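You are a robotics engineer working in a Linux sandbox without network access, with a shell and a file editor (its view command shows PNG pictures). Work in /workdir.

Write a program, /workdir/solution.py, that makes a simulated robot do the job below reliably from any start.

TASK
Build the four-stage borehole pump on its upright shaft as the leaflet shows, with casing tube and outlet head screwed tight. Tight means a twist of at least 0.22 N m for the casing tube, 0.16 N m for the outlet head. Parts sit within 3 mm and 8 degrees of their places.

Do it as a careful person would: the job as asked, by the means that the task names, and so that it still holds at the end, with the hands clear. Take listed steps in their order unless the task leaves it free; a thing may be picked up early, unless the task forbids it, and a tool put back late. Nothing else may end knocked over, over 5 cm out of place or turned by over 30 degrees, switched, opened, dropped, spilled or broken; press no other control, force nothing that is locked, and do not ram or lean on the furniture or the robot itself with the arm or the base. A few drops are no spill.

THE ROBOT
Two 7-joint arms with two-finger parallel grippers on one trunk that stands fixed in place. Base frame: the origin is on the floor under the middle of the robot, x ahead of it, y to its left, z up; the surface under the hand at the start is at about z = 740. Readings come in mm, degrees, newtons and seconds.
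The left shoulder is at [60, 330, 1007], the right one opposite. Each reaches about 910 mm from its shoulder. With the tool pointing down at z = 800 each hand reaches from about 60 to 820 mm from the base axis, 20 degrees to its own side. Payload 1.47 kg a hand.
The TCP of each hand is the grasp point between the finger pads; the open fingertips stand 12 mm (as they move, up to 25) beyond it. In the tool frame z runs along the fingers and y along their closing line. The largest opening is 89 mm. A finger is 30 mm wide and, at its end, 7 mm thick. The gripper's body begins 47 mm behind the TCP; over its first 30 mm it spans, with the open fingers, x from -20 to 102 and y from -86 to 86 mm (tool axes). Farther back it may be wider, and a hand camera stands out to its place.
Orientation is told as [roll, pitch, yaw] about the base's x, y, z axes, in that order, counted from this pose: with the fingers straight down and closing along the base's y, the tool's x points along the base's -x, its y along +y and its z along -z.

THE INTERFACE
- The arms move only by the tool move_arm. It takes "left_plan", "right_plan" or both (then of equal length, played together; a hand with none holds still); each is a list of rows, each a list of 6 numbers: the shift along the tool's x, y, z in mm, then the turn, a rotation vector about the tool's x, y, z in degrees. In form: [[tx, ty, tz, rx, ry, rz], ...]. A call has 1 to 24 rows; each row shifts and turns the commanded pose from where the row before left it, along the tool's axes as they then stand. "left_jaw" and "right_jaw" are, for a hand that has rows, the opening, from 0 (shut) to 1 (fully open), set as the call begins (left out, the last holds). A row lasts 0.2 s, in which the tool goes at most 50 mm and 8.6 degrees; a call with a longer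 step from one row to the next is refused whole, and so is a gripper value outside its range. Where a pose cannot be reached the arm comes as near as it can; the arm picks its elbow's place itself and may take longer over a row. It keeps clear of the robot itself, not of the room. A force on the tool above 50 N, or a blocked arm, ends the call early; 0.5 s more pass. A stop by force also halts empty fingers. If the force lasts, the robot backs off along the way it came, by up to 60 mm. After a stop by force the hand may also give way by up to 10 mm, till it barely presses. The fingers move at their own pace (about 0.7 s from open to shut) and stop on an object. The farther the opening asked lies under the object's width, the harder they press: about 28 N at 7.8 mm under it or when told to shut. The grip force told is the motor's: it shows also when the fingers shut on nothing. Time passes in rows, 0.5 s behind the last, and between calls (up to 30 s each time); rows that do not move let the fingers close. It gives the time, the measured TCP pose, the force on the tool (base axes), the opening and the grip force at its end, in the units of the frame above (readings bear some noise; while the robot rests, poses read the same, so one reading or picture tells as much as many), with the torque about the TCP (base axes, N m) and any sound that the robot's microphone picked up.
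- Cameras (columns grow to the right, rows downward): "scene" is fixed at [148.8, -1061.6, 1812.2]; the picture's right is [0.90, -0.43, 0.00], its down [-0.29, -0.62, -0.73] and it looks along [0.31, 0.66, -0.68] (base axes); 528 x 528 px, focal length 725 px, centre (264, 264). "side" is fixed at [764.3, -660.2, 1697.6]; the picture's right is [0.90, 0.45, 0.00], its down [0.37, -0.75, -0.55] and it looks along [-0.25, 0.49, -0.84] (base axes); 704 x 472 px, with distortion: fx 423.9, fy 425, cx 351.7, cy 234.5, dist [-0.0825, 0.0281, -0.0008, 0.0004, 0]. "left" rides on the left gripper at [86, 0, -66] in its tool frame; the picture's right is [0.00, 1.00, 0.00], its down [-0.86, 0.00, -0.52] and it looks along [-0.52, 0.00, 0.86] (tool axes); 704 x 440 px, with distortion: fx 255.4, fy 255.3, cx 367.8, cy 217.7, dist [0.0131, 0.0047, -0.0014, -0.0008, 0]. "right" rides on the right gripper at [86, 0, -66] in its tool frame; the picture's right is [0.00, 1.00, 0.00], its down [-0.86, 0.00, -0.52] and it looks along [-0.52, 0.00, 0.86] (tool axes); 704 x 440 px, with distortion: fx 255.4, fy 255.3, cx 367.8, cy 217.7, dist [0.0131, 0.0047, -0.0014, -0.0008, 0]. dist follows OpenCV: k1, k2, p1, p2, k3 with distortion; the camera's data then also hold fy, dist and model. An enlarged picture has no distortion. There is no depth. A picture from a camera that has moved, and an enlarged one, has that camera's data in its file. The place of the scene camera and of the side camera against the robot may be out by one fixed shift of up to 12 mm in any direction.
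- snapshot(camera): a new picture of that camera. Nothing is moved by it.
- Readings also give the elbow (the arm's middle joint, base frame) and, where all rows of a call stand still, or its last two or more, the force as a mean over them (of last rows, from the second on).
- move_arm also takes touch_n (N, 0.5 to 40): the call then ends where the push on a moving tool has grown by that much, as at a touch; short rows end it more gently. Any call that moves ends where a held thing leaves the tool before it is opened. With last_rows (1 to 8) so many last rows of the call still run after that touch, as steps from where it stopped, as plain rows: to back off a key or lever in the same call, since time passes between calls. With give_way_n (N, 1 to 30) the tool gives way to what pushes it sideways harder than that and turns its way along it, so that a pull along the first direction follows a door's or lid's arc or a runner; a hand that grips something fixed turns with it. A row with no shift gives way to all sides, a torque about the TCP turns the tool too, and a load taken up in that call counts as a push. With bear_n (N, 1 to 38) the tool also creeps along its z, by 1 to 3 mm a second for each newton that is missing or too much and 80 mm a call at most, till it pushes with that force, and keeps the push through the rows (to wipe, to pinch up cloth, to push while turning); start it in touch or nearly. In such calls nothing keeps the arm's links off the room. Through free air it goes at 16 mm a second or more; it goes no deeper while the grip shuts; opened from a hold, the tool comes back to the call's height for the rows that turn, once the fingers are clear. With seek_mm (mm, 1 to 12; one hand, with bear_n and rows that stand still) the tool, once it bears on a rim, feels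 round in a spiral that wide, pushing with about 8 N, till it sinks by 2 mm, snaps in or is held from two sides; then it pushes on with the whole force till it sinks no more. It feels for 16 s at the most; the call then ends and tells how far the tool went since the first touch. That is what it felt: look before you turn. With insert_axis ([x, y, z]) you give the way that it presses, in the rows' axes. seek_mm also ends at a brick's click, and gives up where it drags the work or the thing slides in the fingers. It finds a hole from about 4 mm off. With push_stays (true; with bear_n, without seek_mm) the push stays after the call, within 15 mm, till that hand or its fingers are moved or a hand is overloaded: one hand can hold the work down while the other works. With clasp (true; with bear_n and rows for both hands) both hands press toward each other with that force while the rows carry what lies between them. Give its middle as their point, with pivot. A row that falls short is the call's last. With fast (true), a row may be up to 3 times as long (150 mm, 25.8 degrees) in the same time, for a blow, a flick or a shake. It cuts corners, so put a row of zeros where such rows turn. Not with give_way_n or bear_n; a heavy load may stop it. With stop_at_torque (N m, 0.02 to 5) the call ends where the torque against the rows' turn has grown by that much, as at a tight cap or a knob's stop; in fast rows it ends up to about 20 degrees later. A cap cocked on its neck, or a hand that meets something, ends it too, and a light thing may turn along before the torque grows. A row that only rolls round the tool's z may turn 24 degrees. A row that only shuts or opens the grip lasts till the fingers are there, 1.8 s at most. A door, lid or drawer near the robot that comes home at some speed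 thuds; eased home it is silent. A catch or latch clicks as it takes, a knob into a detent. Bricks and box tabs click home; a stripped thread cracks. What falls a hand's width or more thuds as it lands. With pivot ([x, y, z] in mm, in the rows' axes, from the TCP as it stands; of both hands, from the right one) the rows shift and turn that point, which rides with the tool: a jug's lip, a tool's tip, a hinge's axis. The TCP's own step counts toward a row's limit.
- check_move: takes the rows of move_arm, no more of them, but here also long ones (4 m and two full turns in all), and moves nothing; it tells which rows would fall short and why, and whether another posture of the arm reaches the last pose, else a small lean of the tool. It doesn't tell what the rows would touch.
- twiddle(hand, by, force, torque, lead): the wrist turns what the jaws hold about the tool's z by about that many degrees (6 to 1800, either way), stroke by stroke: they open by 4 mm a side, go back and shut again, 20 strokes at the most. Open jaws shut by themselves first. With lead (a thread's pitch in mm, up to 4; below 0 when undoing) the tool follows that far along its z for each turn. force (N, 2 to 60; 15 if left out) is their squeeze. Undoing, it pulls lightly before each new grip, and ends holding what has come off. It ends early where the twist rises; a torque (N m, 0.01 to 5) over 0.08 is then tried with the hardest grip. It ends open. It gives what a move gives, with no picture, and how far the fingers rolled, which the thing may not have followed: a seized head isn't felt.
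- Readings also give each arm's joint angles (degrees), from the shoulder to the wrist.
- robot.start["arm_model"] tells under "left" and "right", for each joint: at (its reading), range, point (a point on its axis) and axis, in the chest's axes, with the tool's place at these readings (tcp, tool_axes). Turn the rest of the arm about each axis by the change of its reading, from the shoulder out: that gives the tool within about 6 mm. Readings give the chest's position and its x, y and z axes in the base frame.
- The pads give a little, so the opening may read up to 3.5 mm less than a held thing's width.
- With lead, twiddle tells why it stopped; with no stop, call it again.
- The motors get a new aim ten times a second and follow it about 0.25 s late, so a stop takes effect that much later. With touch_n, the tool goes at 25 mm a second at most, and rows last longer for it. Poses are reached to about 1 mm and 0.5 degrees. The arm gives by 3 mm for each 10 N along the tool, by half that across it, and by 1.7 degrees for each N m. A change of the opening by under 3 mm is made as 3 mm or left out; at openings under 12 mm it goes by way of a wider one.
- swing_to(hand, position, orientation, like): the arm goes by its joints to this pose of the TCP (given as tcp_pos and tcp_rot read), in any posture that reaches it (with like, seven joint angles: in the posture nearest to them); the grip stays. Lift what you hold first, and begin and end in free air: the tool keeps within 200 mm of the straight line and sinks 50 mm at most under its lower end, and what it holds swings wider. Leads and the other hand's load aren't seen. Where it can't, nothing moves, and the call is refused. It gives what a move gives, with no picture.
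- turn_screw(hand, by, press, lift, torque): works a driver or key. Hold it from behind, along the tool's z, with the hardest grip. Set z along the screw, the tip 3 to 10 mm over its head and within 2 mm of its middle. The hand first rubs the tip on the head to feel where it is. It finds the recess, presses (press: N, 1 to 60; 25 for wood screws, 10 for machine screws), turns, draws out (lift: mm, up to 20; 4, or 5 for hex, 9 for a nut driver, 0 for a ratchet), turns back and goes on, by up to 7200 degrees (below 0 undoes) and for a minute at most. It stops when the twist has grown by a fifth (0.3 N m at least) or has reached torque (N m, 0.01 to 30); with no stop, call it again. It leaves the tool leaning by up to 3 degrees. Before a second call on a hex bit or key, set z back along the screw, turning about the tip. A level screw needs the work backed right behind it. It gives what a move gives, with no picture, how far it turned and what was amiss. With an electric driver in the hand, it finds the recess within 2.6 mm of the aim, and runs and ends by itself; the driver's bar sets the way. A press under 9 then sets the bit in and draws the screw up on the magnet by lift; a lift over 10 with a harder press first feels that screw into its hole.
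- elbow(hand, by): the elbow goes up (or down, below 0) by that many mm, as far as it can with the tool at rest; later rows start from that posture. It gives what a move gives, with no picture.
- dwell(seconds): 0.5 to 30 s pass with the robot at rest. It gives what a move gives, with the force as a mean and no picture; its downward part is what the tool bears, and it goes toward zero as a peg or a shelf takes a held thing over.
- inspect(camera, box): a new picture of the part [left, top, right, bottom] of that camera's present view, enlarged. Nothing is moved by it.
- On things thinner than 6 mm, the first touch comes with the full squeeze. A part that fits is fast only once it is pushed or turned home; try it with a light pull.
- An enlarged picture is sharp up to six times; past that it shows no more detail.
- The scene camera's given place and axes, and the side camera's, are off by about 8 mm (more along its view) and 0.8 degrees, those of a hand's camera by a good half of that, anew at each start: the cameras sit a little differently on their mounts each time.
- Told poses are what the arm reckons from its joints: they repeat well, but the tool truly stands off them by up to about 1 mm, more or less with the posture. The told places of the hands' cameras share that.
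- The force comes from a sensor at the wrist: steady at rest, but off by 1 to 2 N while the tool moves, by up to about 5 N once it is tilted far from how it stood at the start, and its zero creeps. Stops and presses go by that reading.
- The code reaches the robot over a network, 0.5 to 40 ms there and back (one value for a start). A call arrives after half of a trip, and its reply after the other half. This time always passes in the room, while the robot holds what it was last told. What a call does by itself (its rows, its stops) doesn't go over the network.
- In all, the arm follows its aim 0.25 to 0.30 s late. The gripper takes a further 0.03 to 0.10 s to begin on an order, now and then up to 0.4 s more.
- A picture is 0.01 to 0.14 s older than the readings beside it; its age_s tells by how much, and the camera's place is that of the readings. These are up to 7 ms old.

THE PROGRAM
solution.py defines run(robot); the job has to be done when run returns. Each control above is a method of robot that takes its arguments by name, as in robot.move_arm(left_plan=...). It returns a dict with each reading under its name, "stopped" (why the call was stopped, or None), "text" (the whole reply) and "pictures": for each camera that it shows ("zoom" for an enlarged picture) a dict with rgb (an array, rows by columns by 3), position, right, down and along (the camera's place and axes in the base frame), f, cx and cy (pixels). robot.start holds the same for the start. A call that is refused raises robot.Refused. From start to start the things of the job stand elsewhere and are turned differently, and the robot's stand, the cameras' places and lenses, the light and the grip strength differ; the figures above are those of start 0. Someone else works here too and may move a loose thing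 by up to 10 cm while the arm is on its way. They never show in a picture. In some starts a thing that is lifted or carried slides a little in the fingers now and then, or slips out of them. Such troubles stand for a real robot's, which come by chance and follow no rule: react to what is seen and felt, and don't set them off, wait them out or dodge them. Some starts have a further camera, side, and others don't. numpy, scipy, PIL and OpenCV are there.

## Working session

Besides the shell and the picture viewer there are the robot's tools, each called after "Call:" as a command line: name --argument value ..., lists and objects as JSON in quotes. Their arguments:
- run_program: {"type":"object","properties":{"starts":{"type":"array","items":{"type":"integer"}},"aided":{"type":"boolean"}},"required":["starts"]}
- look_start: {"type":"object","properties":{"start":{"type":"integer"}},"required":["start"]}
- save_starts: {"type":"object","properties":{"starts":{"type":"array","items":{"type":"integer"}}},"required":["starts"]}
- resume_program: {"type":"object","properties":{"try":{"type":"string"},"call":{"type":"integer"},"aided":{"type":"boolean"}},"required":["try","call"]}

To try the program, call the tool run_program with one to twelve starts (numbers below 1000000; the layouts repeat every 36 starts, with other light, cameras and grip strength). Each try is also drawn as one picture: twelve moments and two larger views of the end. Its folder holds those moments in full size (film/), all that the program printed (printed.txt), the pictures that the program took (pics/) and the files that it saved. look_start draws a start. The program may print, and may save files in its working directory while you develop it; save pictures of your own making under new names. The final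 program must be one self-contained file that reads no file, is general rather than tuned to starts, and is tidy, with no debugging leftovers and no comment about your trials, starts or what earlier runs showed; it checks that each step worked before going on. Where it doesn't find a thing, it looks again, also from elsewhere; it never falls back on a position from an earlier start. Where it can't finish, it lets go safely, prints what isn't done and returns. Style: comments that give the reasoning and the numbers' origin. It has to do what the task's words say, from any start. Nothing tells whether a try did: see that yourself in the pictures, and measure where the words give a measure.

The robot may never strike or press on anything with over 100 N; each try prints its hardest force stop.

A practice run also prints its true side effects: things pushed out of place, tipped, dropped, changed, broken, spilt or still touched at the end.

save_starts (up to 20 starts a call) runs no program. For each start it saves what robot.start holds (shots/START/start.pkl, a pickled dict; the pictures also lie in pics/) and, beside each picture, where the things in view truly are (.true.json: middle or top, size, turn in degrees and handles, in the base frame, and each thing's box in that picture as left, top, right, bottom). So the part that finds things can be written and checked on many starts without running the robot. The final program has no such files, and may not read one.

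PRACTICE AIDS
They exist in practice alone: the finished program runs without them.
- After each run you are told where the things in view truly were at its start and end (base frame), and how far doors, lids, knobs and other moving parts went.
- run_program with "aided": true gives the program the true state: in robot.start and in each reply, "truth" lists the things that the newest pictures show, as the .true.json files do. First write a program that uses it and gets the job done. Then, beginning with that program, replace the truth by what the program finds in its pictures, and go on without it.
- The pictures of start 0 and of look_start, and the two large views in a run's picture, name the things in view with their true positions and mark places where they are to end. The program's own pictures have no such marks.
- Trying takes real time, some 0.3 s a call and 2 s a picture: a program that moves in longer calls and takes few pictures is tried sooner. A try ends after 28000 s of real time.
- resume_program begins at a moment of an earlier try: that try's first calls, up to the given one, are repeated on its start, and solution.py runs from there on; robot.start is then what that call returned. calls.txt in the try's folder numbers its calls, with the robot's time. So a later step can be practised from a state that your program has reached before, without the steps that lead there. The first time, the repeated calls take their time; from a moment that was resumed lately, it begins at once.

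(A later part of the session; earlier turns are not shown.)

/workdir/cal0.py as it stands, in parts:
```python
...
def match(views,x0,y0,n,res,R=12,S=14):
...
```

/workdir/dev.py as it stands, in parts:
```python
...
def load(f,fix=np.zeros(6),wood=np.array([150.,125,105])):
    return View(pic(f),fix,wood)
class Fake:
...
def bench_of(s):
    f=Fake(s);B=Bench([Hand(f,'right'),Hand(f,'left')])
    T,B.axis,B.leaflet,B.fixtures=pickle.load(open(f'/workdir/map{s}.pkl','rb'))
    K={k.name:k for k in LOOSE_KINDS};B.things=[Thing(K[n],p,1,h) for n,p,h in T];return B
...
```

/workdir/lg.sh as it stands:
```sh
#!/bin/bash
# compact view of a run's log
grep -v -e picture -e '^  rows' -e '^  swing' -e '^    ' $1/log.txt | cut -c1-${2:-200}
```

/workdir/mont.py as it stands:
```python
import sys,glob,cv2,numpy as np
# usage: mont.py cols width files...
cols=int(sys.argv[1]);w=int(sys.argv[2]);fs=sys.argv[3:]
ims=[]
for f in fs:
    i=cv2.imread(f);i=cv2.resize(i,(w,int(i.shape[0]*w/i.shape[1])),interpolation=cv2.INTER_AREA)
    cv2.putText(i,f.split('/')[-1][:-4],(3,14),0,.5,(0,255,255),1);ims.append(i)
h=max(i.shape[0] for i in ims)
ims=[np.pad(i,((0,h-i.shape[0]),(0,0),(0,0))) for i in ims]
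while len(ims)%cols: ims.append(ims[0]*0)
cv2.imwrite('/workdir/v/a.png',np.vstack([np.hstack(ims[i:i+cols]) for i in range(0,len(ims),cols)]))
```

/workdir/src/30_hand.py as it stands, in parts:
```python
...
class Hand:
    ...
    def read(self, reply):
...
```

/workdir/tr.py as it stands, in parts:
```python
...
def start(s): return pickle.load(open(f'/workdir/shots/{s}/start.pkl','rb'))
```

```bash
cd /workdir; ./lg.sh runs/030_start1 230 | grep -v -e located -e shut -e CHECKPOINT | cut -c1-330 | head -190
```

```text
calibrated right [1.71, -0.45, -5.89, 0.1, -0.21, 0.07] 0.14 [151.0, 125.0, 107.0]
calibrated left [3.35, 3.04, 1.64, 0.14, -0.25, -0.09] 0.23 [160.0, 138.0, 121.0]
  ignored pump base [566.0, 39.81, 740.0] 0.85
MAP [566.0, 39.81, 740.0] (array([832.,  68., 740.]), np.float64(0.0)) []
TAKE strainer ring [771.38, 167.96, 740.0] left heading -67.5 lean 44.0 75 0.59
  carry -30.0 2.33
  held [1.68, 0.44, 0.0] 0.77
  axis left [1.22, 0.48, 0.0] 30.0 0.97
  down True -0.12 [0.33, -0.23, 21.88]
PUT strainer ring 22.0 -0.12
  placed [0.52, -0.63, 0.0] 0.97 0.97
TAKE thrust spacer [424.5, -99.58, 740.0] left heading -75.0 lean 50.0 32.5 1.46
  carry 20.0 0.82
  held [2.12, 0.49, -1.67] 0.92
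  axis left [1.93, 1.33, 0.0] 30.37 0.98
  down True -1.28 [0.76, 0.22, 46.72]
PUT thrust spacer 48.0 -1.28
  placed [0.3, 0.22, 0.0] 0.5 0.5
TAKE stage cup [520.0, 227.86, 740.0] right heading -7.5 lean 44.0 70 0.67
  carry -20.0 1.87
  held [-0.1, 0.35, -0.78] 0.69
  axis right [-1.19, 0.52, 0.0] -30.0 0.98
  down True 0.42 [0.3, -0.74, 57.62]
PUT stage cup 57.2 0.42
  placed [0.37, -0.22, 0.0] 0.83 0.83
TAKE stage impeller [659.5, -133.02, 740.0] left heading 15.0 lean 44.0 32.5 0.49
  bore 8.15 0.97
  carry 21.81 2.31
  held [0.25, -0.69, -0.56] 0.65
  bore 0.0 0.79
  axis left [1.22, 1.07, 0.0] -29.63 0.97
  down True 0.5 [0.24, -0.34, 60.5]
PUT stage impeller 60.0 0.5
  placed [0.48, -0.48, 0.0] 0.7 0.7
TAKE stage diffuser [770.5, -85.46, 740.0] right heading -37.5 lean 44.0 70 0.55
  carry 10.0 2.11
  held [-0.94, 0.94, -1.33] 0.88
  axis right [-1.07, 1.07, 0.0] -29.63 0.98
  down True 1.4 [0.75, 0.33, 71.2]
PUT stage diffuser 69.8 1.4
  placed [0.81, 0.26, 0.0] 0.86 0.86
TAKE stage cup [630.5, 243.88, 740.0] right heading 0.0 lean 44.0 70 0.83
  carry -20.0 1.68
  held [0.35, 0.59, -0.56] 0.7
  axis right [-0.85, 0.56, 0.0] -30.0 0.98
  down True 0.21 [0.48, 0.24, 79.41]
PUT stage cup 79.2 0.21
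  placed [-0.04, -0.3, 0.0] 0.87 0.87
TAKE stage impeller [455.5, -251.78, 740.0] left heading 0.0 lean 44.0 32.5 0.72
  bore 15.19 0.96
  carry 74.85 2.75
  held [1.33, -1.88, -0.44] 0.7
  bore 0.0 0.79
  axis left [1.04, 1.3, 0.0] -30.0 0.97
  down True 0.6 [-0.22, -0.17, 82.6]
PUT stage impeller 82.0 0.6
  placed [-0.67, -0.04, 0.0] 0.61 0.61
TAKE stage diffuser [776.92, -314.5, 740.0] right heading 60.0 lean 44.0 70 0.7
  carry 40.0 1.41
  held [-0.49, 0.44, -0.56] 0.92
  axis right [-1.81, 1.04, 0.0] -30.37 0.97
  down True 0.19 [-0.33, 0.08, 91.99]
PUT stage diffuser 91.8 0.19
  placed [-0.04, -0.59, 0.0] 0.88 0.88
TAKE stage cup [663.5, 89.86, 740.0] left heading 247.5 lean 44.0 70 1.38
  carry 20.0 2.29
  held [1.53, -0.89, -0.11] 0.73
  axis left [1.11, 0.48, 0.0] -30.0 0.97
  down True 0.08 [0.5, -0.14, 101.28]
PUT stage cup 101.2 0.08
  placed [0.52, -0.41, 0.0] 0.89 0.89
TAKE stage impeller [542.5, -185.17, 740.0] left heading 255.0 lean 44.0 32.5 0.74
  bore -13.33 0.97
  carry -16.8 2.65
  held [1.48, -0.2, -0.89] 0.75
  bore -0.59 0.92
  axis left [1.22, 1.11, 0.0] -30.37 0.98
  down True 0.48 [0.24, -0.0, 104.48]
PUT stage impeller 104.0 0.48
  placed [0.07, -0.52, 0.0] 0.74 0.74
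TAKE stage diffuser [691.22, -25.46, 740.0] left heading -90.0 lean 44.0 70 0.71
  EVENT 322.4 stopped in row 5 (left hand): the held thing left the tool; the commanded pose is now the measured one 
LOST left [692.8, -19.2, 912.8] 0.0 left_elbow: [305.0, 292.0, 1172.1]
right_tcp_pos: [380.1, -449.9, 1100.0]
right_tcp_rot: [0.3, 15.1, 160.2]
right_contact_force: [-0.8, -1.6, 0.0]
right_ft_torque: [0.21, -0.09, 0.07]
right_grip_width: 88.4
right_finger_force: 0.0
right_joint angles: [-20.3, -38.9, -0.1, 133.4, -0.2, 70.5, -0.6]
right_elbow: [-74.1, -280.0, 1268.0]
left joints allow a turn about the tool's z of: [120.0, -270.0]
chest position: [-0.3, 0.1, 1006.9]
chest axes: [[1.0, 0.0, 0.0], [0.0, 1.0, 0.0], [0.0, 0.0, 1.0]]
stopped in row 5 (left hand): the held thing left the tool; the commanded pose is now the measured one
SETBACK fit the stage diffuser it slipped out of the fingers
MAP [566.0, 39.81, 740.0] (array([832.,  68., 740.]), np.float64(0.0)) []
TAKE stage diffuser [692.0, -28.44, 740.0] left heading 30.0 lean 44.0 70 0.68
  carry 0.0 2.05
  held [0.35, -0.44, -0.44] 0.91
  axis left [1.19, 0.96, 0.0] -29.63 0.98
  down True 0.41 [-0.06, -0.82, 114.21]
PUT stage diffuser 113.8 0.41
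  placed [0.04, -0.56, 0.0] 0.9 0.9
TAKE stage cup [539.0, -60.17, 740.0] left heading 30.0 lean 44.0 70 1.34
  carry -10.0 1.91
  held [0.59, -0.05, -0.67] 0.76
  axis left [1.63, 0.93, 0.0] -29.63 0.98
  down True -0.41 [0.21, -1.28, 122.79]
PUT stage cup 123.2 -0.41
  placed [-0.19, -1.19, 0.0] 0.88 0.88
TAKE stage impeller [316.5, -143.35, 740.0] left heading -82.5 lean 50.0 32.5 1.54
  bore 11.48 0.98
  carry 18.91 1.58
  held [2.42, 0.84, -0.56] 0.69
  bore 4.0 0.84
  axis left [1.89, 0.67, 0.0] -30.0 0.99
  down True 0.27 [0.24, 0.3, 126.27]
PUT stage impeller 126.0 0.27
  placed [-0.19, -0.33, 0.0] 0.82 0.82
TAKE stage diffuser [657.09, -241.27, 740.0] right heading -52.5 lean 44.0 70 1.43
  carry 40.0 1.67
  held [0.4, 0.35, -0.56] 0.9
  axis right [-0.96, 0.59, 0.0] -30.0 0.87
  down True 0.01 [0.81, 0.98, 135.81]
PUT stage diffuser 135.8 0.01
  placed [0.33, 1.04, 0.0] 0.89 0.89
TAKE bearing sleeve [409.0, 207.82, 740.0] right heading 120.0 lean 44.0 32 1.14
  carry -30.0 1.5
  held [-0.35, 0.3, -6.33] 0.82
  axis right [-0.96, -0.19, 0.0] -30.0 0.84
  down True -7.32 [0.46, 0.57, 140.98]
  held [-0.15, 0.49, 6.89] 0.68
PUT bearing sleeve 148.3 -0.43
  placed [0.26, 0.22, 0.0] 0.86 0.0
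TAKE bearing spider [502.5, 132.71, 740.0] right heading -15.0 lean 44.0 70 1.13
  carry 0.0 1.31
  held [0.2, 0.4, -1.0] 0.78
  axis right [-0.89, 0.63, 0.0] -29.63 0.92
  down True 0.24 [0.68, 0.25, 144.74]
PUT bearing spider 144.5 0.24
  placed [0.44, 0.67, 0.0] 0.81 0.81
TAKE valve seat [628.5, 337.09, 740.0] left heading -22.5 lean 50.0 70 1.57
  carry -40.0 2.3
  held [1.28, 1.38, -0.22] 0.79
  axis left [1.81, 0.59, 0.0] -29.63 0.91
  down True -0.11 [0.93, -0.26, 160.19]
PUT valve seat 160.3 -0.11
  placed [0.78, 0.0, 0.0] 0.84 0.84
TAKE poppet [626.0, 457.39, 740.0] left heading 82.5 lean 44.0 28 1.61
  carry -70.0 1.68
  held [1.04, 0.59, -0.56] 0.94
  axis left [2.56, 0.74, 0.0] -29.63 0.61
  down True 0.25 [0.72, 0.39, 164.25]
PUT poppet 164.0 0.25
  placed [0.56, -0.07, 0.0] 0.96 0.96
TAKE casing tube [551.84, -368.41, 740.0] right heading 267.17 lean 30.0 79.5 3.46
SET DOWN casing tube 1.62 [440.0, -380.0, 740.0] 205.0
  stood [0.39, 1.16, 0.69]
TAKE casing tube [440.39, -378.84, 740.0] left heading -30.0 lean 44.0 75.5 1.41
  refused it found no way there; nothing moved [380.0, 450.0, 1100.0] [435.29, -375.89, 1078.75]
  refused it found no way there; nothing moved [380.0, 450.0, 1100.0] [435.29, -375.89, 1078.75]
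  refused it found no way there; nothing moved [380.0, 450.0, 1100.0] [435.29, -375.89, 1078.75]
  refused it found no way there; nothing moved [380.0, 450.0, 1100.0] [435.29, -375.89, 1078.75]
  refused it found no way there; nothing moved [380.0, 450.0, 1100.0] [435.29, -375.89, 1100.0]
  refused it found no way there; nothing moved [380.0, 450.0, 1150.0] [435.29, -375.89, 1150.0]
SETBACK fit the casing tube the left hand finds no clear way
MAP [566.0, 39.81, 740.0] (array([832.06,  69.26, 740.  ]), np.float64(0.5)) []
TAKE casing tube [440.5, -378.09, 740.0] left heading -30.0 lean 44.0 75.5 1.46
  refused it found no way there; nothing moved [369.41, 172.05, 1042.85] [435.41, -375.14, 1078.75]
  refused it found no way there; nothing moved [369.41, 172.05, 1042.85] [435.41, -375.14, 1078.75]
  refused it found no way there; nothing moved [369.41, 172.05, 1042.85] [435.41, -375.14, 1078.75]
  refused it found no way there; nothing moved [369.41, 172.05, 1050.0] [435.41, -375.14, 1078.75]
  refused it found no way there; nothing moved [369.41, 172.05, 1100.0] [435.41, -375.14, 1100.0]
  refused it found no way there; nothing moved [369.41, 172.05, 1150.0] [435.41, -375.14, 1150.0]
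SETBACK fit the casing tube the left hand finds no clear way
MAP [566.0, 39.81, 740.0] (array([829.06,  72.77, 740.  ]), np.float64(-0.5)) []
TAKE casing tube [440.5, -378.35, 740.0] left heading -30.0 lean 44.0 75.5 1.44
  refused it found no way there; nothing moved [369.41, 172.05, 1042.85] [435.41, -375.41, 1078.75]
  refused it found no way there; nothing moved [369.41, 172.05, 1042.85] [435.41, -375.41, 1078.75]
  refused it found no way there; nothing moved [369.41, 172.05, 1042.85] [435.41, -375.41, 1078.75]
  refused it found no way there; nothing moved [369.41, 172.05, 1050.0] [435.41, -375.41, 1078.75]
  refused it found no way there; nothing moved [369.41, 172.05, 1100.0] [435.41, -375.41, 1100.0]
  refused it found no way there; nothing moved [369.41, 172.05, 1150.0] [435.41, -375.41, 1150.0]
SETBACK fit the casing tube the left hand finds no clear way
MAP [566.0, 39.81, 740.0] (array([832.,  70., 740.]), np.float64(0.0)) []
TAKE casing tube [440.0, -377.89, 740.0] left heading 262.5 lean 44.0 75.5 1.4
  carry 20.0 1.72
  held [1.88, 0.1, 0.33] 0.4
  axis left [3.3, 0.48, 0.0] -29.63 0.77
```

View /workdir/runs/030_start1/film.png

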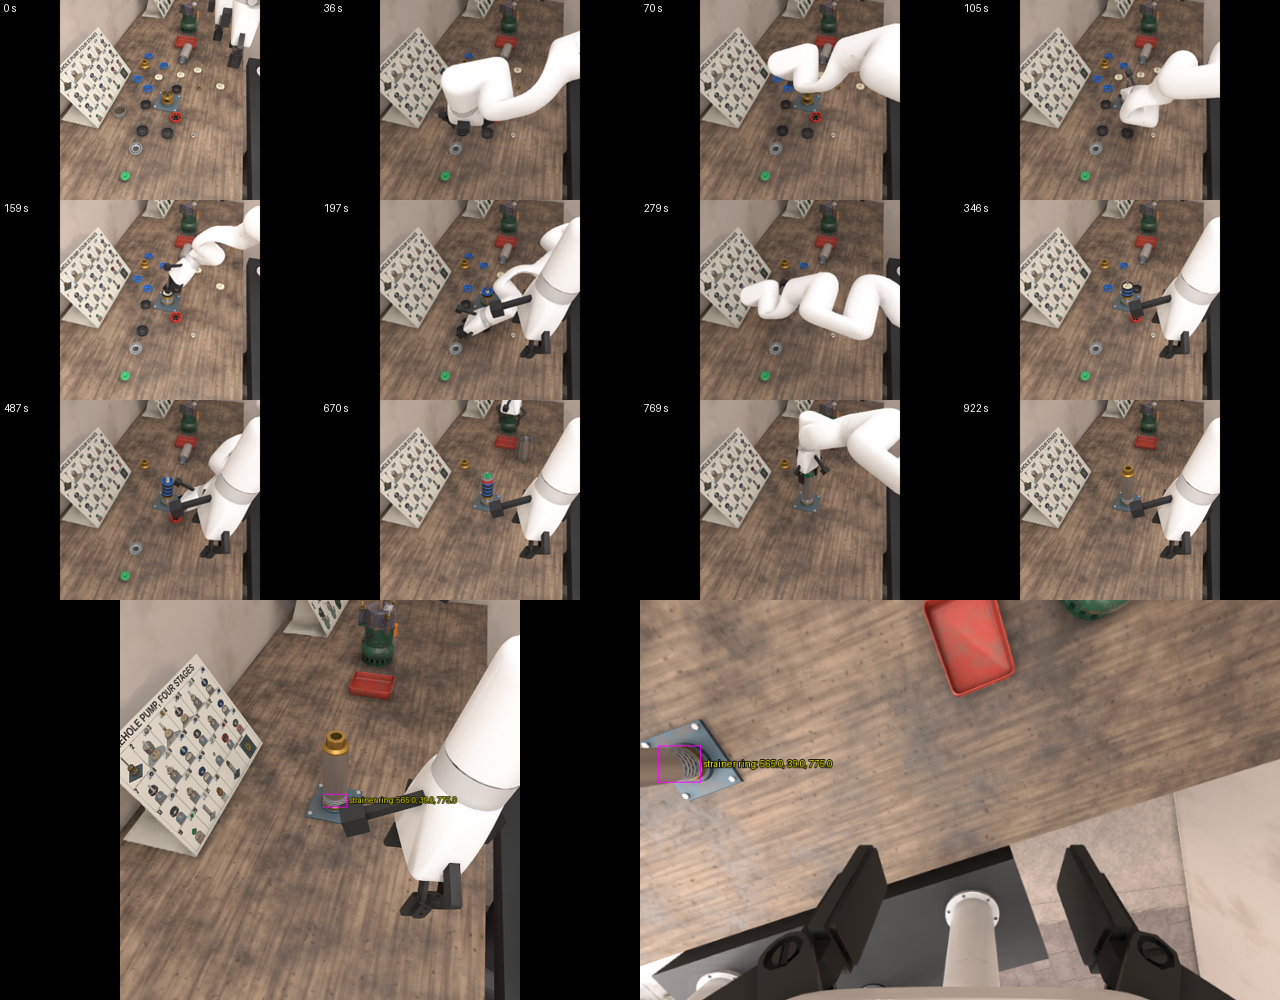

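```bash
cd /workdir; ./lg.sh runs/030_start1 230 | tail -28; grep -n twiddle runs/030_start1/log.txt | cut -c1-260; ls -l --time-style=full-iso runs/030_start1 runs/030_start2 | awk '{print $7,$9}' | grep -v ck_ ; ls -l --time-style=full-iso runs/030_start1/ck_{0,10,19}_* | awk '{print $7,$9}'; grep -n -m1 -A14 "TAKE stage cup" runs/030_start2/log.txt | cut -c1-250
```

```text
  shut 59.2
  carry 20.0 1.72
  held [1.88, 0.1, 0.33] 0.4
  axis left [3.3, 0.48, 0.0] -29.63 0.77
  down True 0.01 [-1.77, 0.12, 51.61]
PUT casing tube 51.6 0.01
  placed [-1.93, 0.19, 0.0] 0.96 0.96
CHECKPOINT 19 492
  twiddle left 495 769.4 720.0 tcp [565.4, 40.5, 914.1] err [-0.6, 0.69, -3.5] j [1, 28, 35, 94, -17, 63, -169] F [-0.2, -0.1, -0.4] w 74.0  
  twiddle left 496 803.6 309.0 tcp [565.3, 40.2, 913.7] err [-0.1, -0.3, -0.4] j [8, 26, 27, 94, -13, 63, -109] F [-0.1, -0.1, -0.4] w 74.0 the twist at the wrist rose to the torque asked for 
  EVENT 803.6 the twist at the wrist rose to the torque asked for 
SCREWED casing tube 1029.0 the twist at the wrist rose to the torque asked for
CHECKPOINT 19 498
TAKE outlet head [765.68, -206.57, 740.0] right heading -45.0 lean 44.0 58 0.64
  located [0.3, 0.89, 0.0] 0.87 True
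  located [0.2, -0.64, 0.0] 0.74 True
  shut 41.4
  carry 40.0 0.96
  held [0.44, 0.59, -0.89] 0.71
  axis right [-1.07, 0.56, 0.0] -29.63 0.69
  down True 0.63 [0.01, -0.2, 179.23]
PUT outlet head 178.6 0.63
  placed [-0.26, -0.19, 0.0] 0.76 0.0
CHECKPOINT 20 515
  twiddle left 519 888.3 720.0 tcp [565.4, 40.1, 967.3] err [-0.6, 0.29, -2.3] j [23, 22, 8, 88, -3, 70, 2] F [0.2, -0.1, -0.4] w 62.2  
  twiddle left 520 915.8 309.0 tcp [565.4, 39.9, 966.7] err [0.0, -0.2, -0.6] j [9, 25, 26, 87, -11, 72, -110] F [0.0, -0.2, -0.6] w 62.5 the twist at the wrist rose to the torque asked for 
  EVENT 915.8 the twist at the wrist rose to the torque asked for 
SCREWED outlet head 1029.0 the twist at the wrist rose to the torque asked for
747:  twiddle left 495 769.4 720.0 tcp [565.4, 40.5, 914.1] err [-0.6, 0.69, -3.5] j [1, 28, 35, 94, -17, 63, -169] F [-0.2, -0.1, -0.4] w 74.0  
748:  twiddle left 496 803.6 309.0 tcp [565.3, 40.2, 913.7] err [-0.1, -0.3, -0.4] j [8, 26, 27, 94, -13, 63, -109] F [-0.1, -0.1, -0.4] w 74.0 the twist at the wrist rose to the torque asked for 
785:  twiddle left 519 888.3 720.0 tcp [565.4, 40.1, 967.3] err [-0.6, 0.29, -2.3] j [23, 22, 8, 88, -3, 70, 2] F [0.2, -0.1, -0.4] w 62.2  
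786:  twiddle left 520 915.8 309.0 tcp [565.4, 39.9, 966.7] err [0.0, -0.2, -0.6] j [9, 25, 26, 87, -11, 72, -110] F [0.0, -0.2, -0.6] w 62.5 the twist at the wrist rose to the torque asked for 
 
 
00:00:00.000000000 calls.txt
18:02:12.913943216 film
00:00:00.000000000 film.png
18:01:45.253901658 log.txt
17:59:44.609472557 pics
18:01:42.816331835 printed.txt
17:42:22.472111673 solution.py
 
 
 
00:00:00.000000000 calls.txt
17:47:29.533905956 film
00:00:00.000000000 film.png
17:47:14.757471501 log.txt
17:47:10.033546963 pics
17:47:12.237905227 printed.txt
17:42:21.291712268 solution.py
17:42:23.254377802 runs/030_start1/ck_0_0.pkl
17:46:49.981904288 runs/030_start1/ck_10_197.pkl
17:53:46.567794436 runs/030_start1/ck_19_492.pkl
17:59:26.373316203 runs/030_start1/ck_19_498.pkl
98:TAKE stage cup [360.0, 264.22, 740.0] right heading 0.0 lean 44.0 70 0.99
99-  swing left 63 110.6 0.38 tcp [379.5, 450.1, 1100.4] err [-0.5, 0.1, 0.4] j [-20, -39, 0, 133, 0, 71, 0] F [0.4, -0.6, 0.6] w 88.4  
100-  swing right 64 113.6 0.58 tcp [353.1, 264.8, 947.8] err [-0.34, 0.58, -0.16] j [93, 33, -23, 88, -38, 55, 95] F [-0.2, 0.6, -0.5] w 88.8  
101-  picture right [360.0, 264.22, 740.0] 110
102-  located [-1.7, -2.3, 0.0] 0.82 True
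103-  rows right 66 115.5 3 {'right_jaw': 0.7882882882882883} tcp [351.7, 261.9, 846.5] err [-0.03, -0.02, 0.54] j [76, 39, -2, 90, -56, 53, 111] F [-0.3, 0.5, -0.4] w 69.9  
104-  rows right 67 116.2 2 {'touch_n': 6.0} tcp [352.0, 261.0, 845.9] err [0.27, -0.92, 74.94] j [76, 39, -2, 90, -56, 53, 111] F [0.0, 0.0, -0.2] w 69.9  
105-  picture right [358.3, 261.92, 747.75] 37
106-  located [0.0, 0.4, 0.0] 0.77 True
107-  rows right 69 117.1 1 {} tcp [351.7, 262.2, 845.9] err [-0.03, -0.12, 74.94] j [76, 39, -2, 90, -56, 53, 111] F [-0.1, 0.1, -0.5] w 69.9  
108-  rows right 70 118.0 2 {} tcp [351.8, 262.2, 846.1] err [0.07, -0.12, 75.14] j [76, 39, -2, 90, -56, 53, 111] F [-0.1, -0.1, -0.5] w 69.9  
109-  rows right 71 118.8 2 {} tcp [351.8, 262.2, 846.1] err [0.07, -0.12, 75.14] j [76, 39, -2, 90, -56, 53, 111] F [0.0, -0.1, -0.6] w 69.9  
110-  rows right 72 119.8 2 {} tcp [351.8, 262.2, 846.1] err [0.07, -0.12, 75.14] j [76, 39, -2, 90, -56, 53, 111] F [0.0, 0.2, -0.6] w 69.9  
111-  rows right 73 120.5 2 {} tcp [351.8, 262.2, 846.1] err [0.07, -0.12, 75.14] j [76, 39, -2, 90, -56, 53, 111] F [-0.1, 0.1, -0.5] w 69.9  
112-  rows right 74 121.5 2 {} tcp [351.8, 262.2, 846.1] err [0.07, -0.12, 75.14] j [76, 39, -2, 90, -56, 53, 111] F [-0.2, 0.0, -0.5] w 69.9  
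```

```bash
cd /workdir; ls shots/1/pics; python mont.py 5 400 $(for i in 0 1 2 3 4 5 6 7 8 9 10 11 12 13 14 15 16 17 18 19; do ls shots/$i/pics/*scene.png; done)
```

```text
000_left.json
000_left.png
000_left.true.json
000_right.json
000_right.png
000_right.true.json
000_scene.json
000_scene.png
000_scene.true.json
000_side.json
000_side.png
000_side.true.json
```

View /workdir/v/a.png

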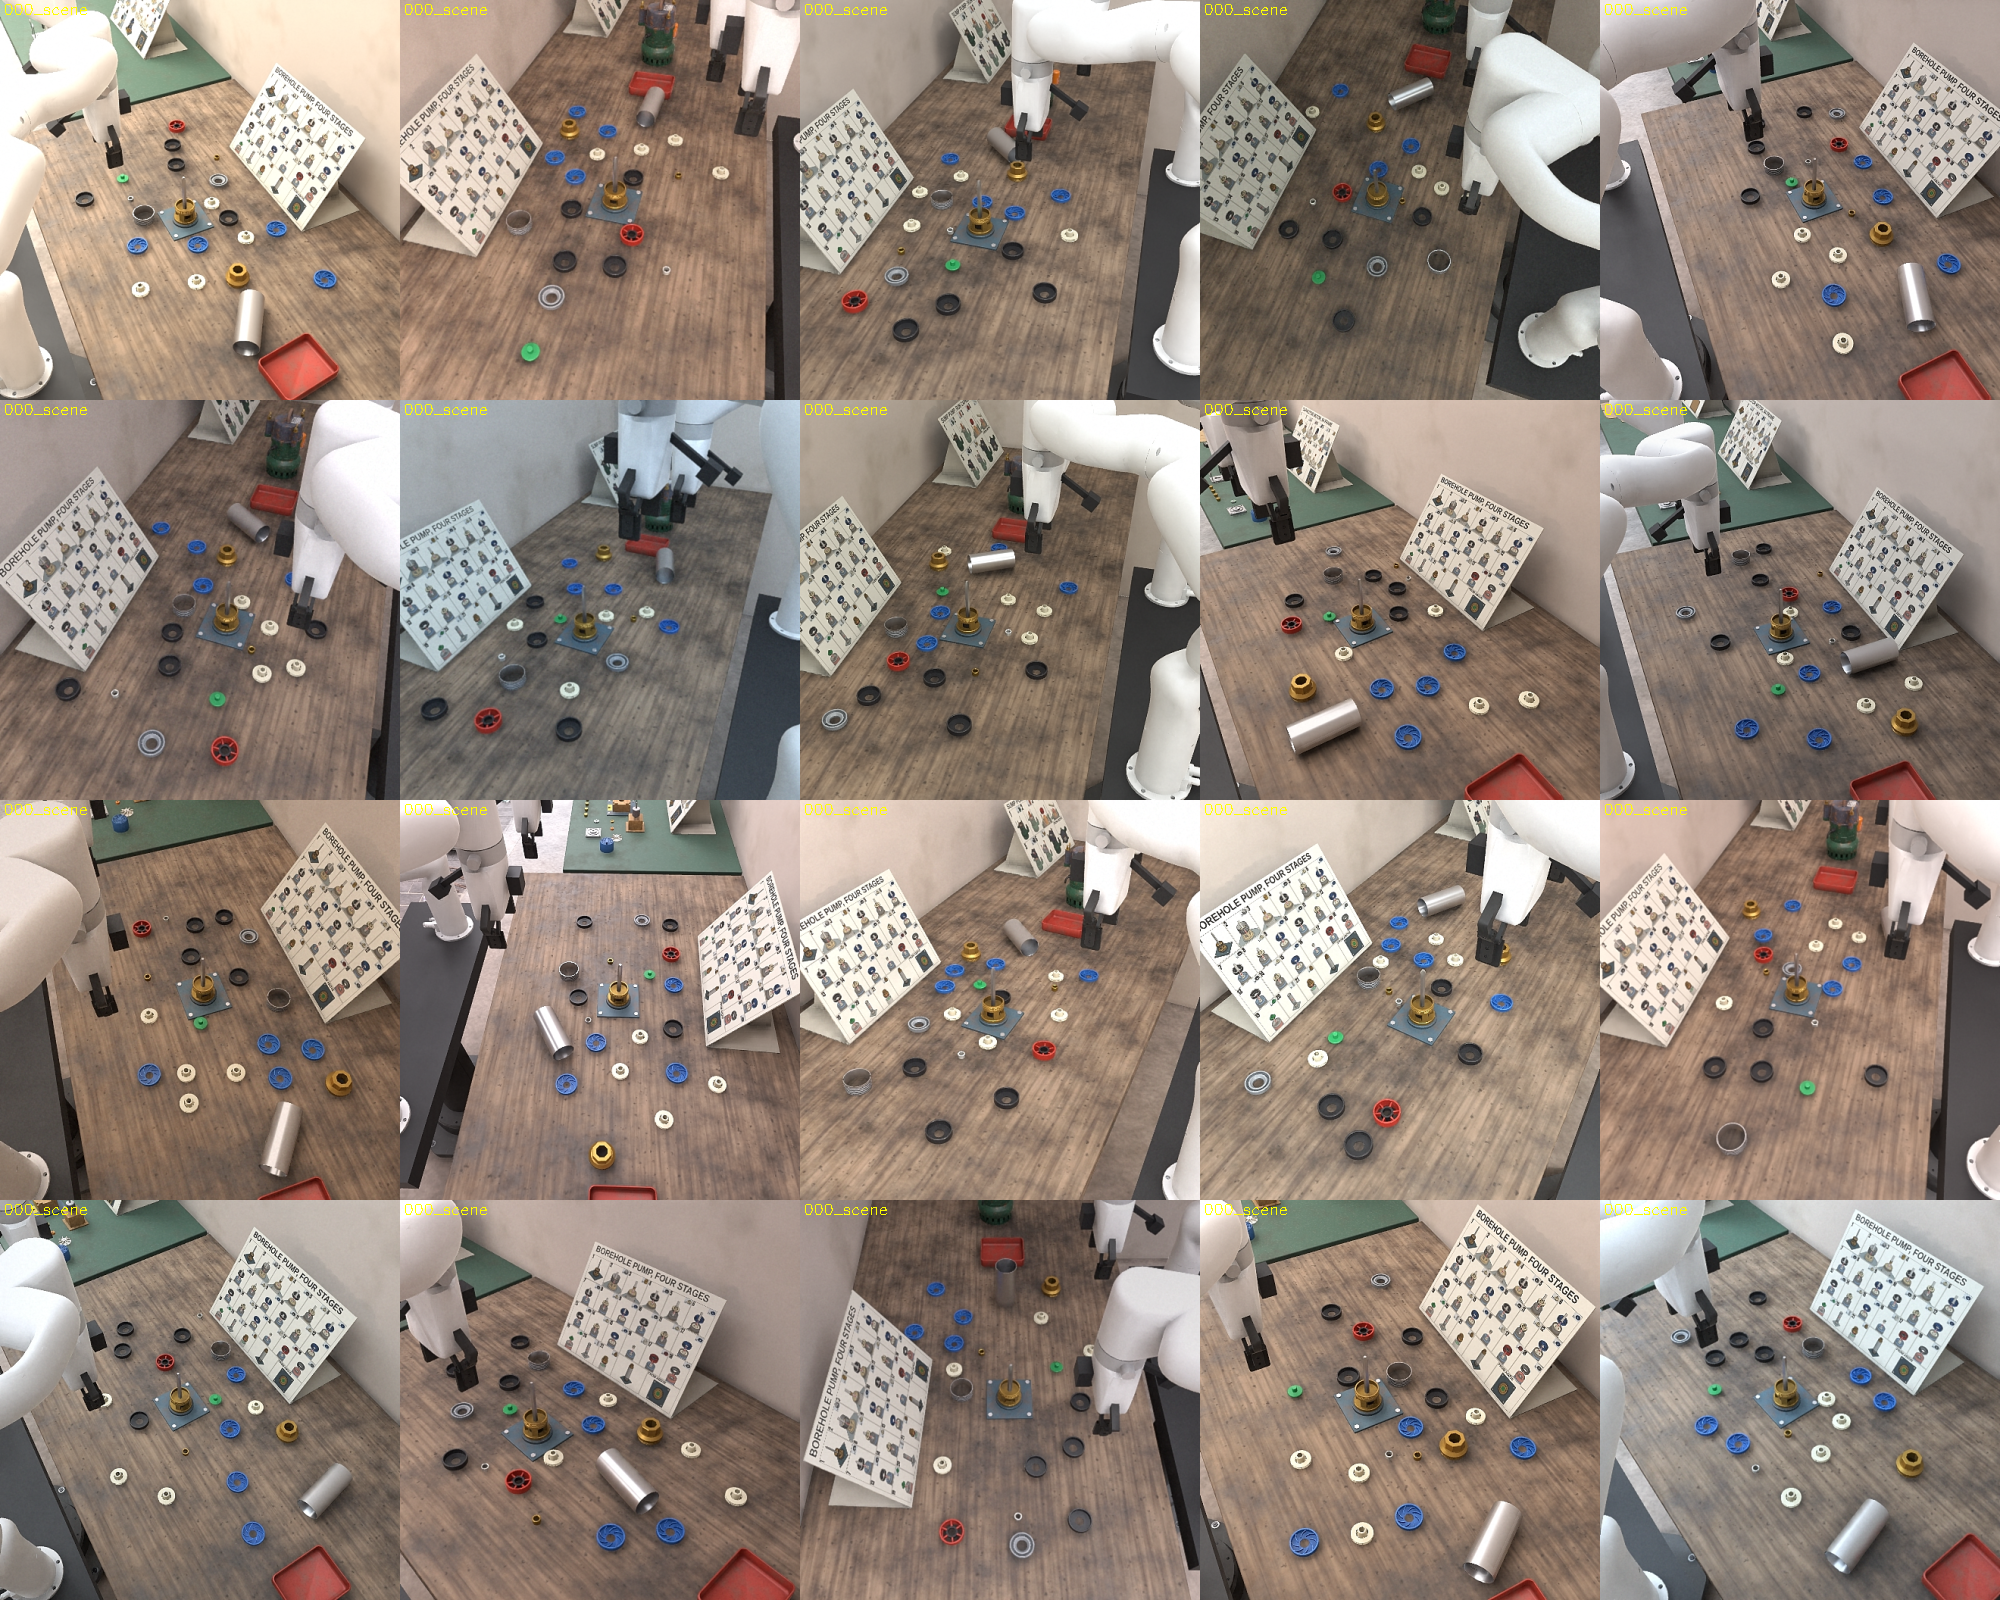

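```bash
cd /workdir; cat > /tmp/t.py <<'EOF'
exec(open('/workdir/dev.py').read())
for s in (1,3,5,6,14,17,12,7):
    j=json.load(open(f'/workdir/shots/{s}/pics/000_scene.json'));im=cv2.imread(f'/workdir/shots/{s}/pics/000_scene.png')[...,::-1].astype(float)
    g=(im[...,1]>im[...,0]*1.15)&(im[...,1]>im[...,2]*1.05)&(im[...,1]<110);g[200:]=0
    g=cv2.morphologyEx(g.astype(np.uint8),cv2.MORPH_OPEN,np.ones((3,3)))
    ys,xs=np.nonzero(g)
    if len(ys)<20: print(s,'none');continue
    A=np.array([j['right'],j['down'],j['along']]).T
    r=np.c_[(xs-j['cx'])/j['f'],(ys-j['cy'])/j['f'],np.ones(len(xs))]@A.T
    P=j['position']+r*((745-j['position'][2])/r[:,2:])
    k=P[:,1].argmax();print(s,P[k],len(ys))
f=Fake(0);print(json.dumps(f.start['arm_model']['right'])[:900])
EOF
python /tmp/t.py; tail -3 runs/030_start2/calls.txt | cut -c1-300; sed -n 66,69p runs/030_start2/calls.txt | cut -c1-400
```

```text
1 [ 600.17 -709.03  745.  ] 1363
3 [866.   -43.16 745.  ] 1545
5 [ 608.5  -671.52  745.  ] 1629
6 [ 601.43 -724.89  745.  ] 876
14 [ 595.98 -718.61  745.  ] 1254
17 [ 578.76 -682.49  745.  ] 1137
12 [ 657.03 -718.85  745.  ] 716
7 [ 610.37 -694.67  745.  ] 562
{"at": [68.71, -29.04, -27.46, 113.8, -12.97, 92.39, -136.25], "range": [[-175.0, 175.0], [-116.0, 118.0], [-175.0, 175.0], [-3.0, 181.0], [-175.0, 175.0], [-95.0, 178.0], [-175.0, 175.0]], "point": [[60.0, -330.0, 0.0], [60.0, -330.0, 0.0], [8.3, -462.5, 256.2], [45.7, -433.4, 278.8], [302.7, -211.5, 368.4], [302.7, -211.5, 368.4], [357.6, -159.0, 271.4]], "axis": [[0.0, 0.0, 1.0], [-0.9317, 0.3632, 0.0], [-0.1763, -0.4523, 0.8743], [-0.6804, 0.6979, 0.2239], [0.722, 0.6906, 0.0413], [-0.6912, 0.7226, -0.0003], [0.0, -0.0005, -1.0]], "slides": [false, false, false, false, false, false, false], "tcp": [357.7, -159.1, 121.6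], "tool_axes": [[-1.0, 0.0003, 0.0], [0.0003, 1.0, -0.0005], [0.0, -0.0005, -1.0]]}
242 365.4 s move_arm
243 366.2 s move_arm
244 369.1 s swing_to
66 115.5 s move_arm
67 116.2 s move_arm
68 116.3 s inspect
69 117.1 s move_arm
```

View /workdir/runs/030_start2/film.png

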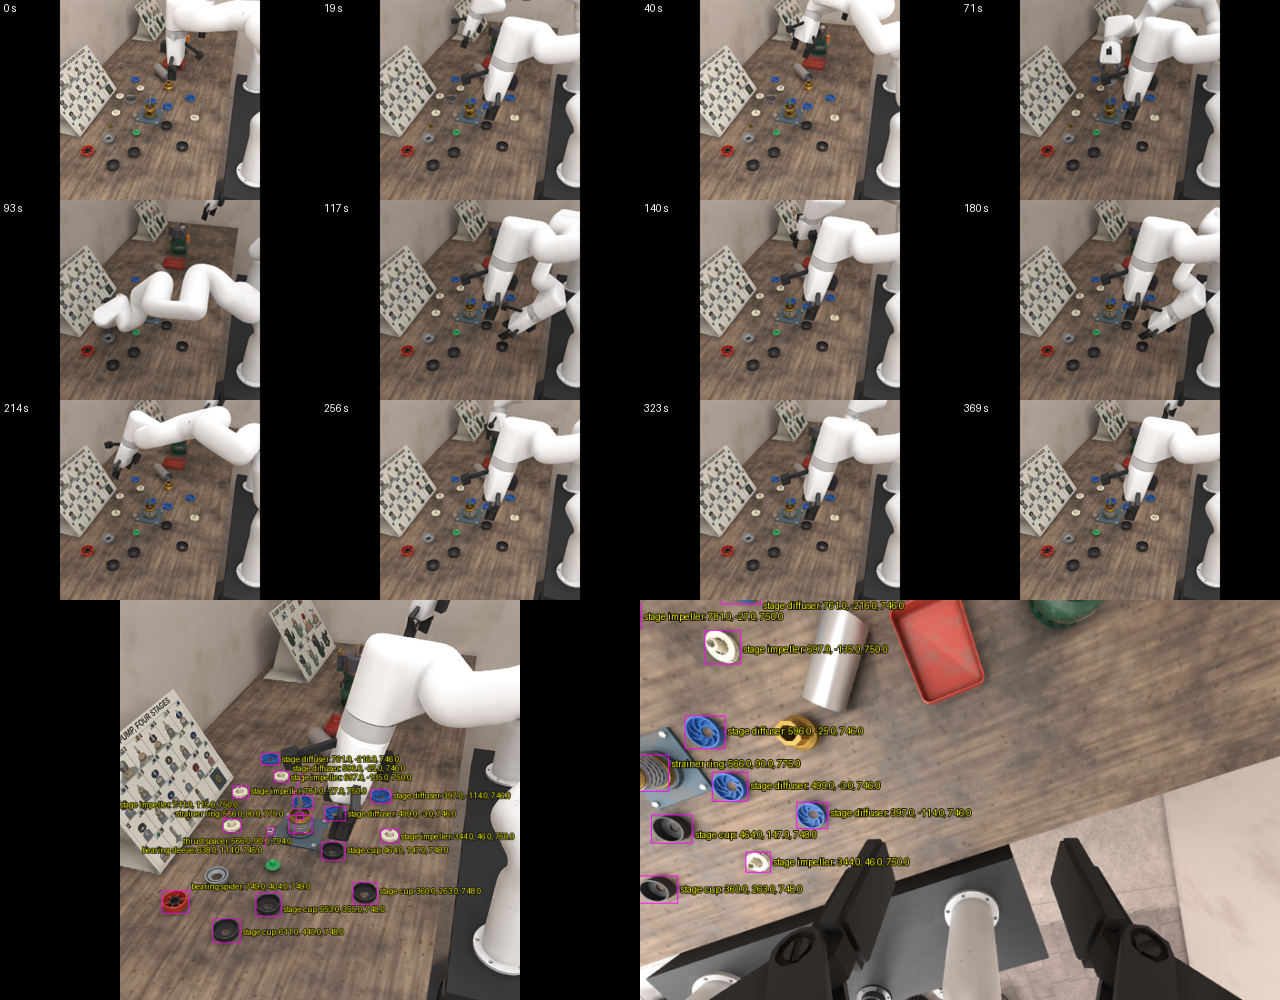

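```bash
cd /workdir; cat > pk.py <<'EOF'
# usage: pk.py rundir regex [n]: list the pictures taken just before log lines matching regex
import sys,re,glob
d=sys.argv[1];pics=sorted(p for p in glob.glob(d+'/pics/*zoom*.png'))
calls=[l.split() for l in open(d+'/calls.txt')]
insp=[int(c[0]) for c in calls if c[-1]=='inspect']
n=0;out=[]
for l in open(d+'/log.txt'):
    m=re.match(r'  (rows|swing|twiddle) \w+ (\d+)',l)
    if m: n=int(m[2])
    if l.startswith('  picture'): n+=1
    if re.search(sys.argv[2],l) and n in insp: out.append(pics[insp.index(n)-len(insp)])
print(*out)
EOF
ls runs/030_start1/pics | head -12; ls runs/030_start1/pics/*zoom*.png | wc -l; grep -c inspect runs/030_start1/calls.txt; python pk.py runs/030_start1 'held.*(6.33|6.89|0.4$)'; python - <<'EOF'
import pickle
for s in (0,2,3,5,6,9,11,13):
    exec(open('/workdir/dev.py').read()) if s==0 else None
    B=bench_of(s);print(s,B.axis,B.leaflet[0],[b[0] for b in B.fixtures[5:]])
EOF
```

```text
000_left.json
000_left.png
000_right.json
000_right.png
000_scene.json
000_scene.png
000_side.json
000_side.png
006_zoom.json
006_zoom.png
009_zoom.json
009_zoom.png
165
165
runs/030_start1/pics/351_zoom.png runs/030_start1/pics/355_zoom.png runs/030_start1/pics/552_zoom.png
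0 [565.5  -59.01 740.  ] [830.67 -31.25 740.  ] [array([ 590.05, -587.37])]
2 [565.    91.85 740.  ] [830. 120. 740.] [array([ 574., -464.])]
3 [565.    90.92 740.  ] [836.65 118.7  740.  ] [array([ 575., -464.])]
5 [565.5   38.14 740.  ] [831.34  68.75 740.  ] [array([ 574., -516.])]
6 [565.5  -59.64 740.  ] [830.51  -8.75 740.  ] [array([ 573., -599.])]
9 [564.   -60.17 740.  ] [830. -32. 740.] [array([ 574., -600.])]
11 [614.77  38.8  740.  ] [865.18 100.86 740.  ] [array([ 623., -516.])]
13 [565.   -11.06 740.  ] [830.08  15.24 740.  ] [array([ 573., -567.])]
```

```bash
cd /workdir; python mont.py 3 600 runs/030_start1/pics/{351,355,552}_zoom.png; cat runs/030_start1/pics/351_zoom.json | head -c 700; grep -n -B8 -A3 "held.*6.33" runs/030_start1/log.txt | cut -c1-200; grep -n -B3 -A3 "held.* 0.4$" runs/030_start1/log.txt | cut -c1-200
```

```text
{"position": [566.1, 23.5, 1050.7], "right": [1.0, 0.0047, -0.0027], "down": [0.004, -0.9748, -0.2232], "along": [-0.0037, 0.2231, -0.9748], "f": 1525.4, "cx": 371.3, "cy": -211.1, "age_s": 0.096}501-  picture right [406.7, 207.3, 745.5] 18.1
502-  located [-0.1, 0.3, 0.0] 0.95 True
503-  rows right 307 468.4 1 {'right_jaw': 0.0} tcp [410.9, 200.1, 771.4] err [-0.01, 0.09, 0.52] j [24, 47, 27, 97, 42, 37, -112] F [0.8, 3.4, -0.8] w 16.3  
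504-  shut 16.3
505-  rows right 308 469.9 5 {} tcp [410.9, 199.9, 947.7] err [-0.01, -0.11, -0.18] j [23, 28, 26, 96, 39, 53, -98] F [1.1, 3.4, -1.2] w 16.3  
506-  carry -30.0 1.5
507-  rows right 309 472.1 7 {} tcp [566.1, 6.9, 943.9] err [0.1, -0.17, 0.5] j [6, 20, 18, 107, 50, 47, -100] F [-0.5, 2.8, -0.6] w 16.3  
508-  picture right [565.99, 15.6, 918.02] 18.1
509:  held [-0.35, 0.3, -6.33] 0.82
510-  picture right [566.0, 39.81, 897.0] 15
511-  axis right [-0.96, -0.19, 0.0] -30.0 0.84
512-  rows right 312 473.2 1 {} tcp [565.6, 30.2, 943.4] err [0.23, -0.5, 0.67] j [8, 21, 19, 106, 49, 45, -98] F [-0.6, 2.4, -0.7] w 16.3  
729-  carry 20.0 1.72
730-  rows left 484 710.2 11 {} tcp [563.8, 45.1, 1074.0] err [-1.0, -0.13, -0.3] j [9, 2, 9, 109, 48, 53, -84] F [0.3, -0.7, -2.0] w 59.2  
731-  picture left [565.27, 39.27, 1008.72] 40
732:  held [1.88, 0.1, 0.33] 0.4
733-  picture left [566.0, 39.81, 912.8] 35
734-  axis left [3.3, 0.48, 0.0] -29.63 0.77
735-  rows left 487 711.1 1 {} tcp [566.5, 45.7, 1066.7] err [0.32, 0.01, -0.6] j [9, 3, 9, 109, 48, 53, -84] F [0.1, -0.8, -1.9] w 59.2  
```

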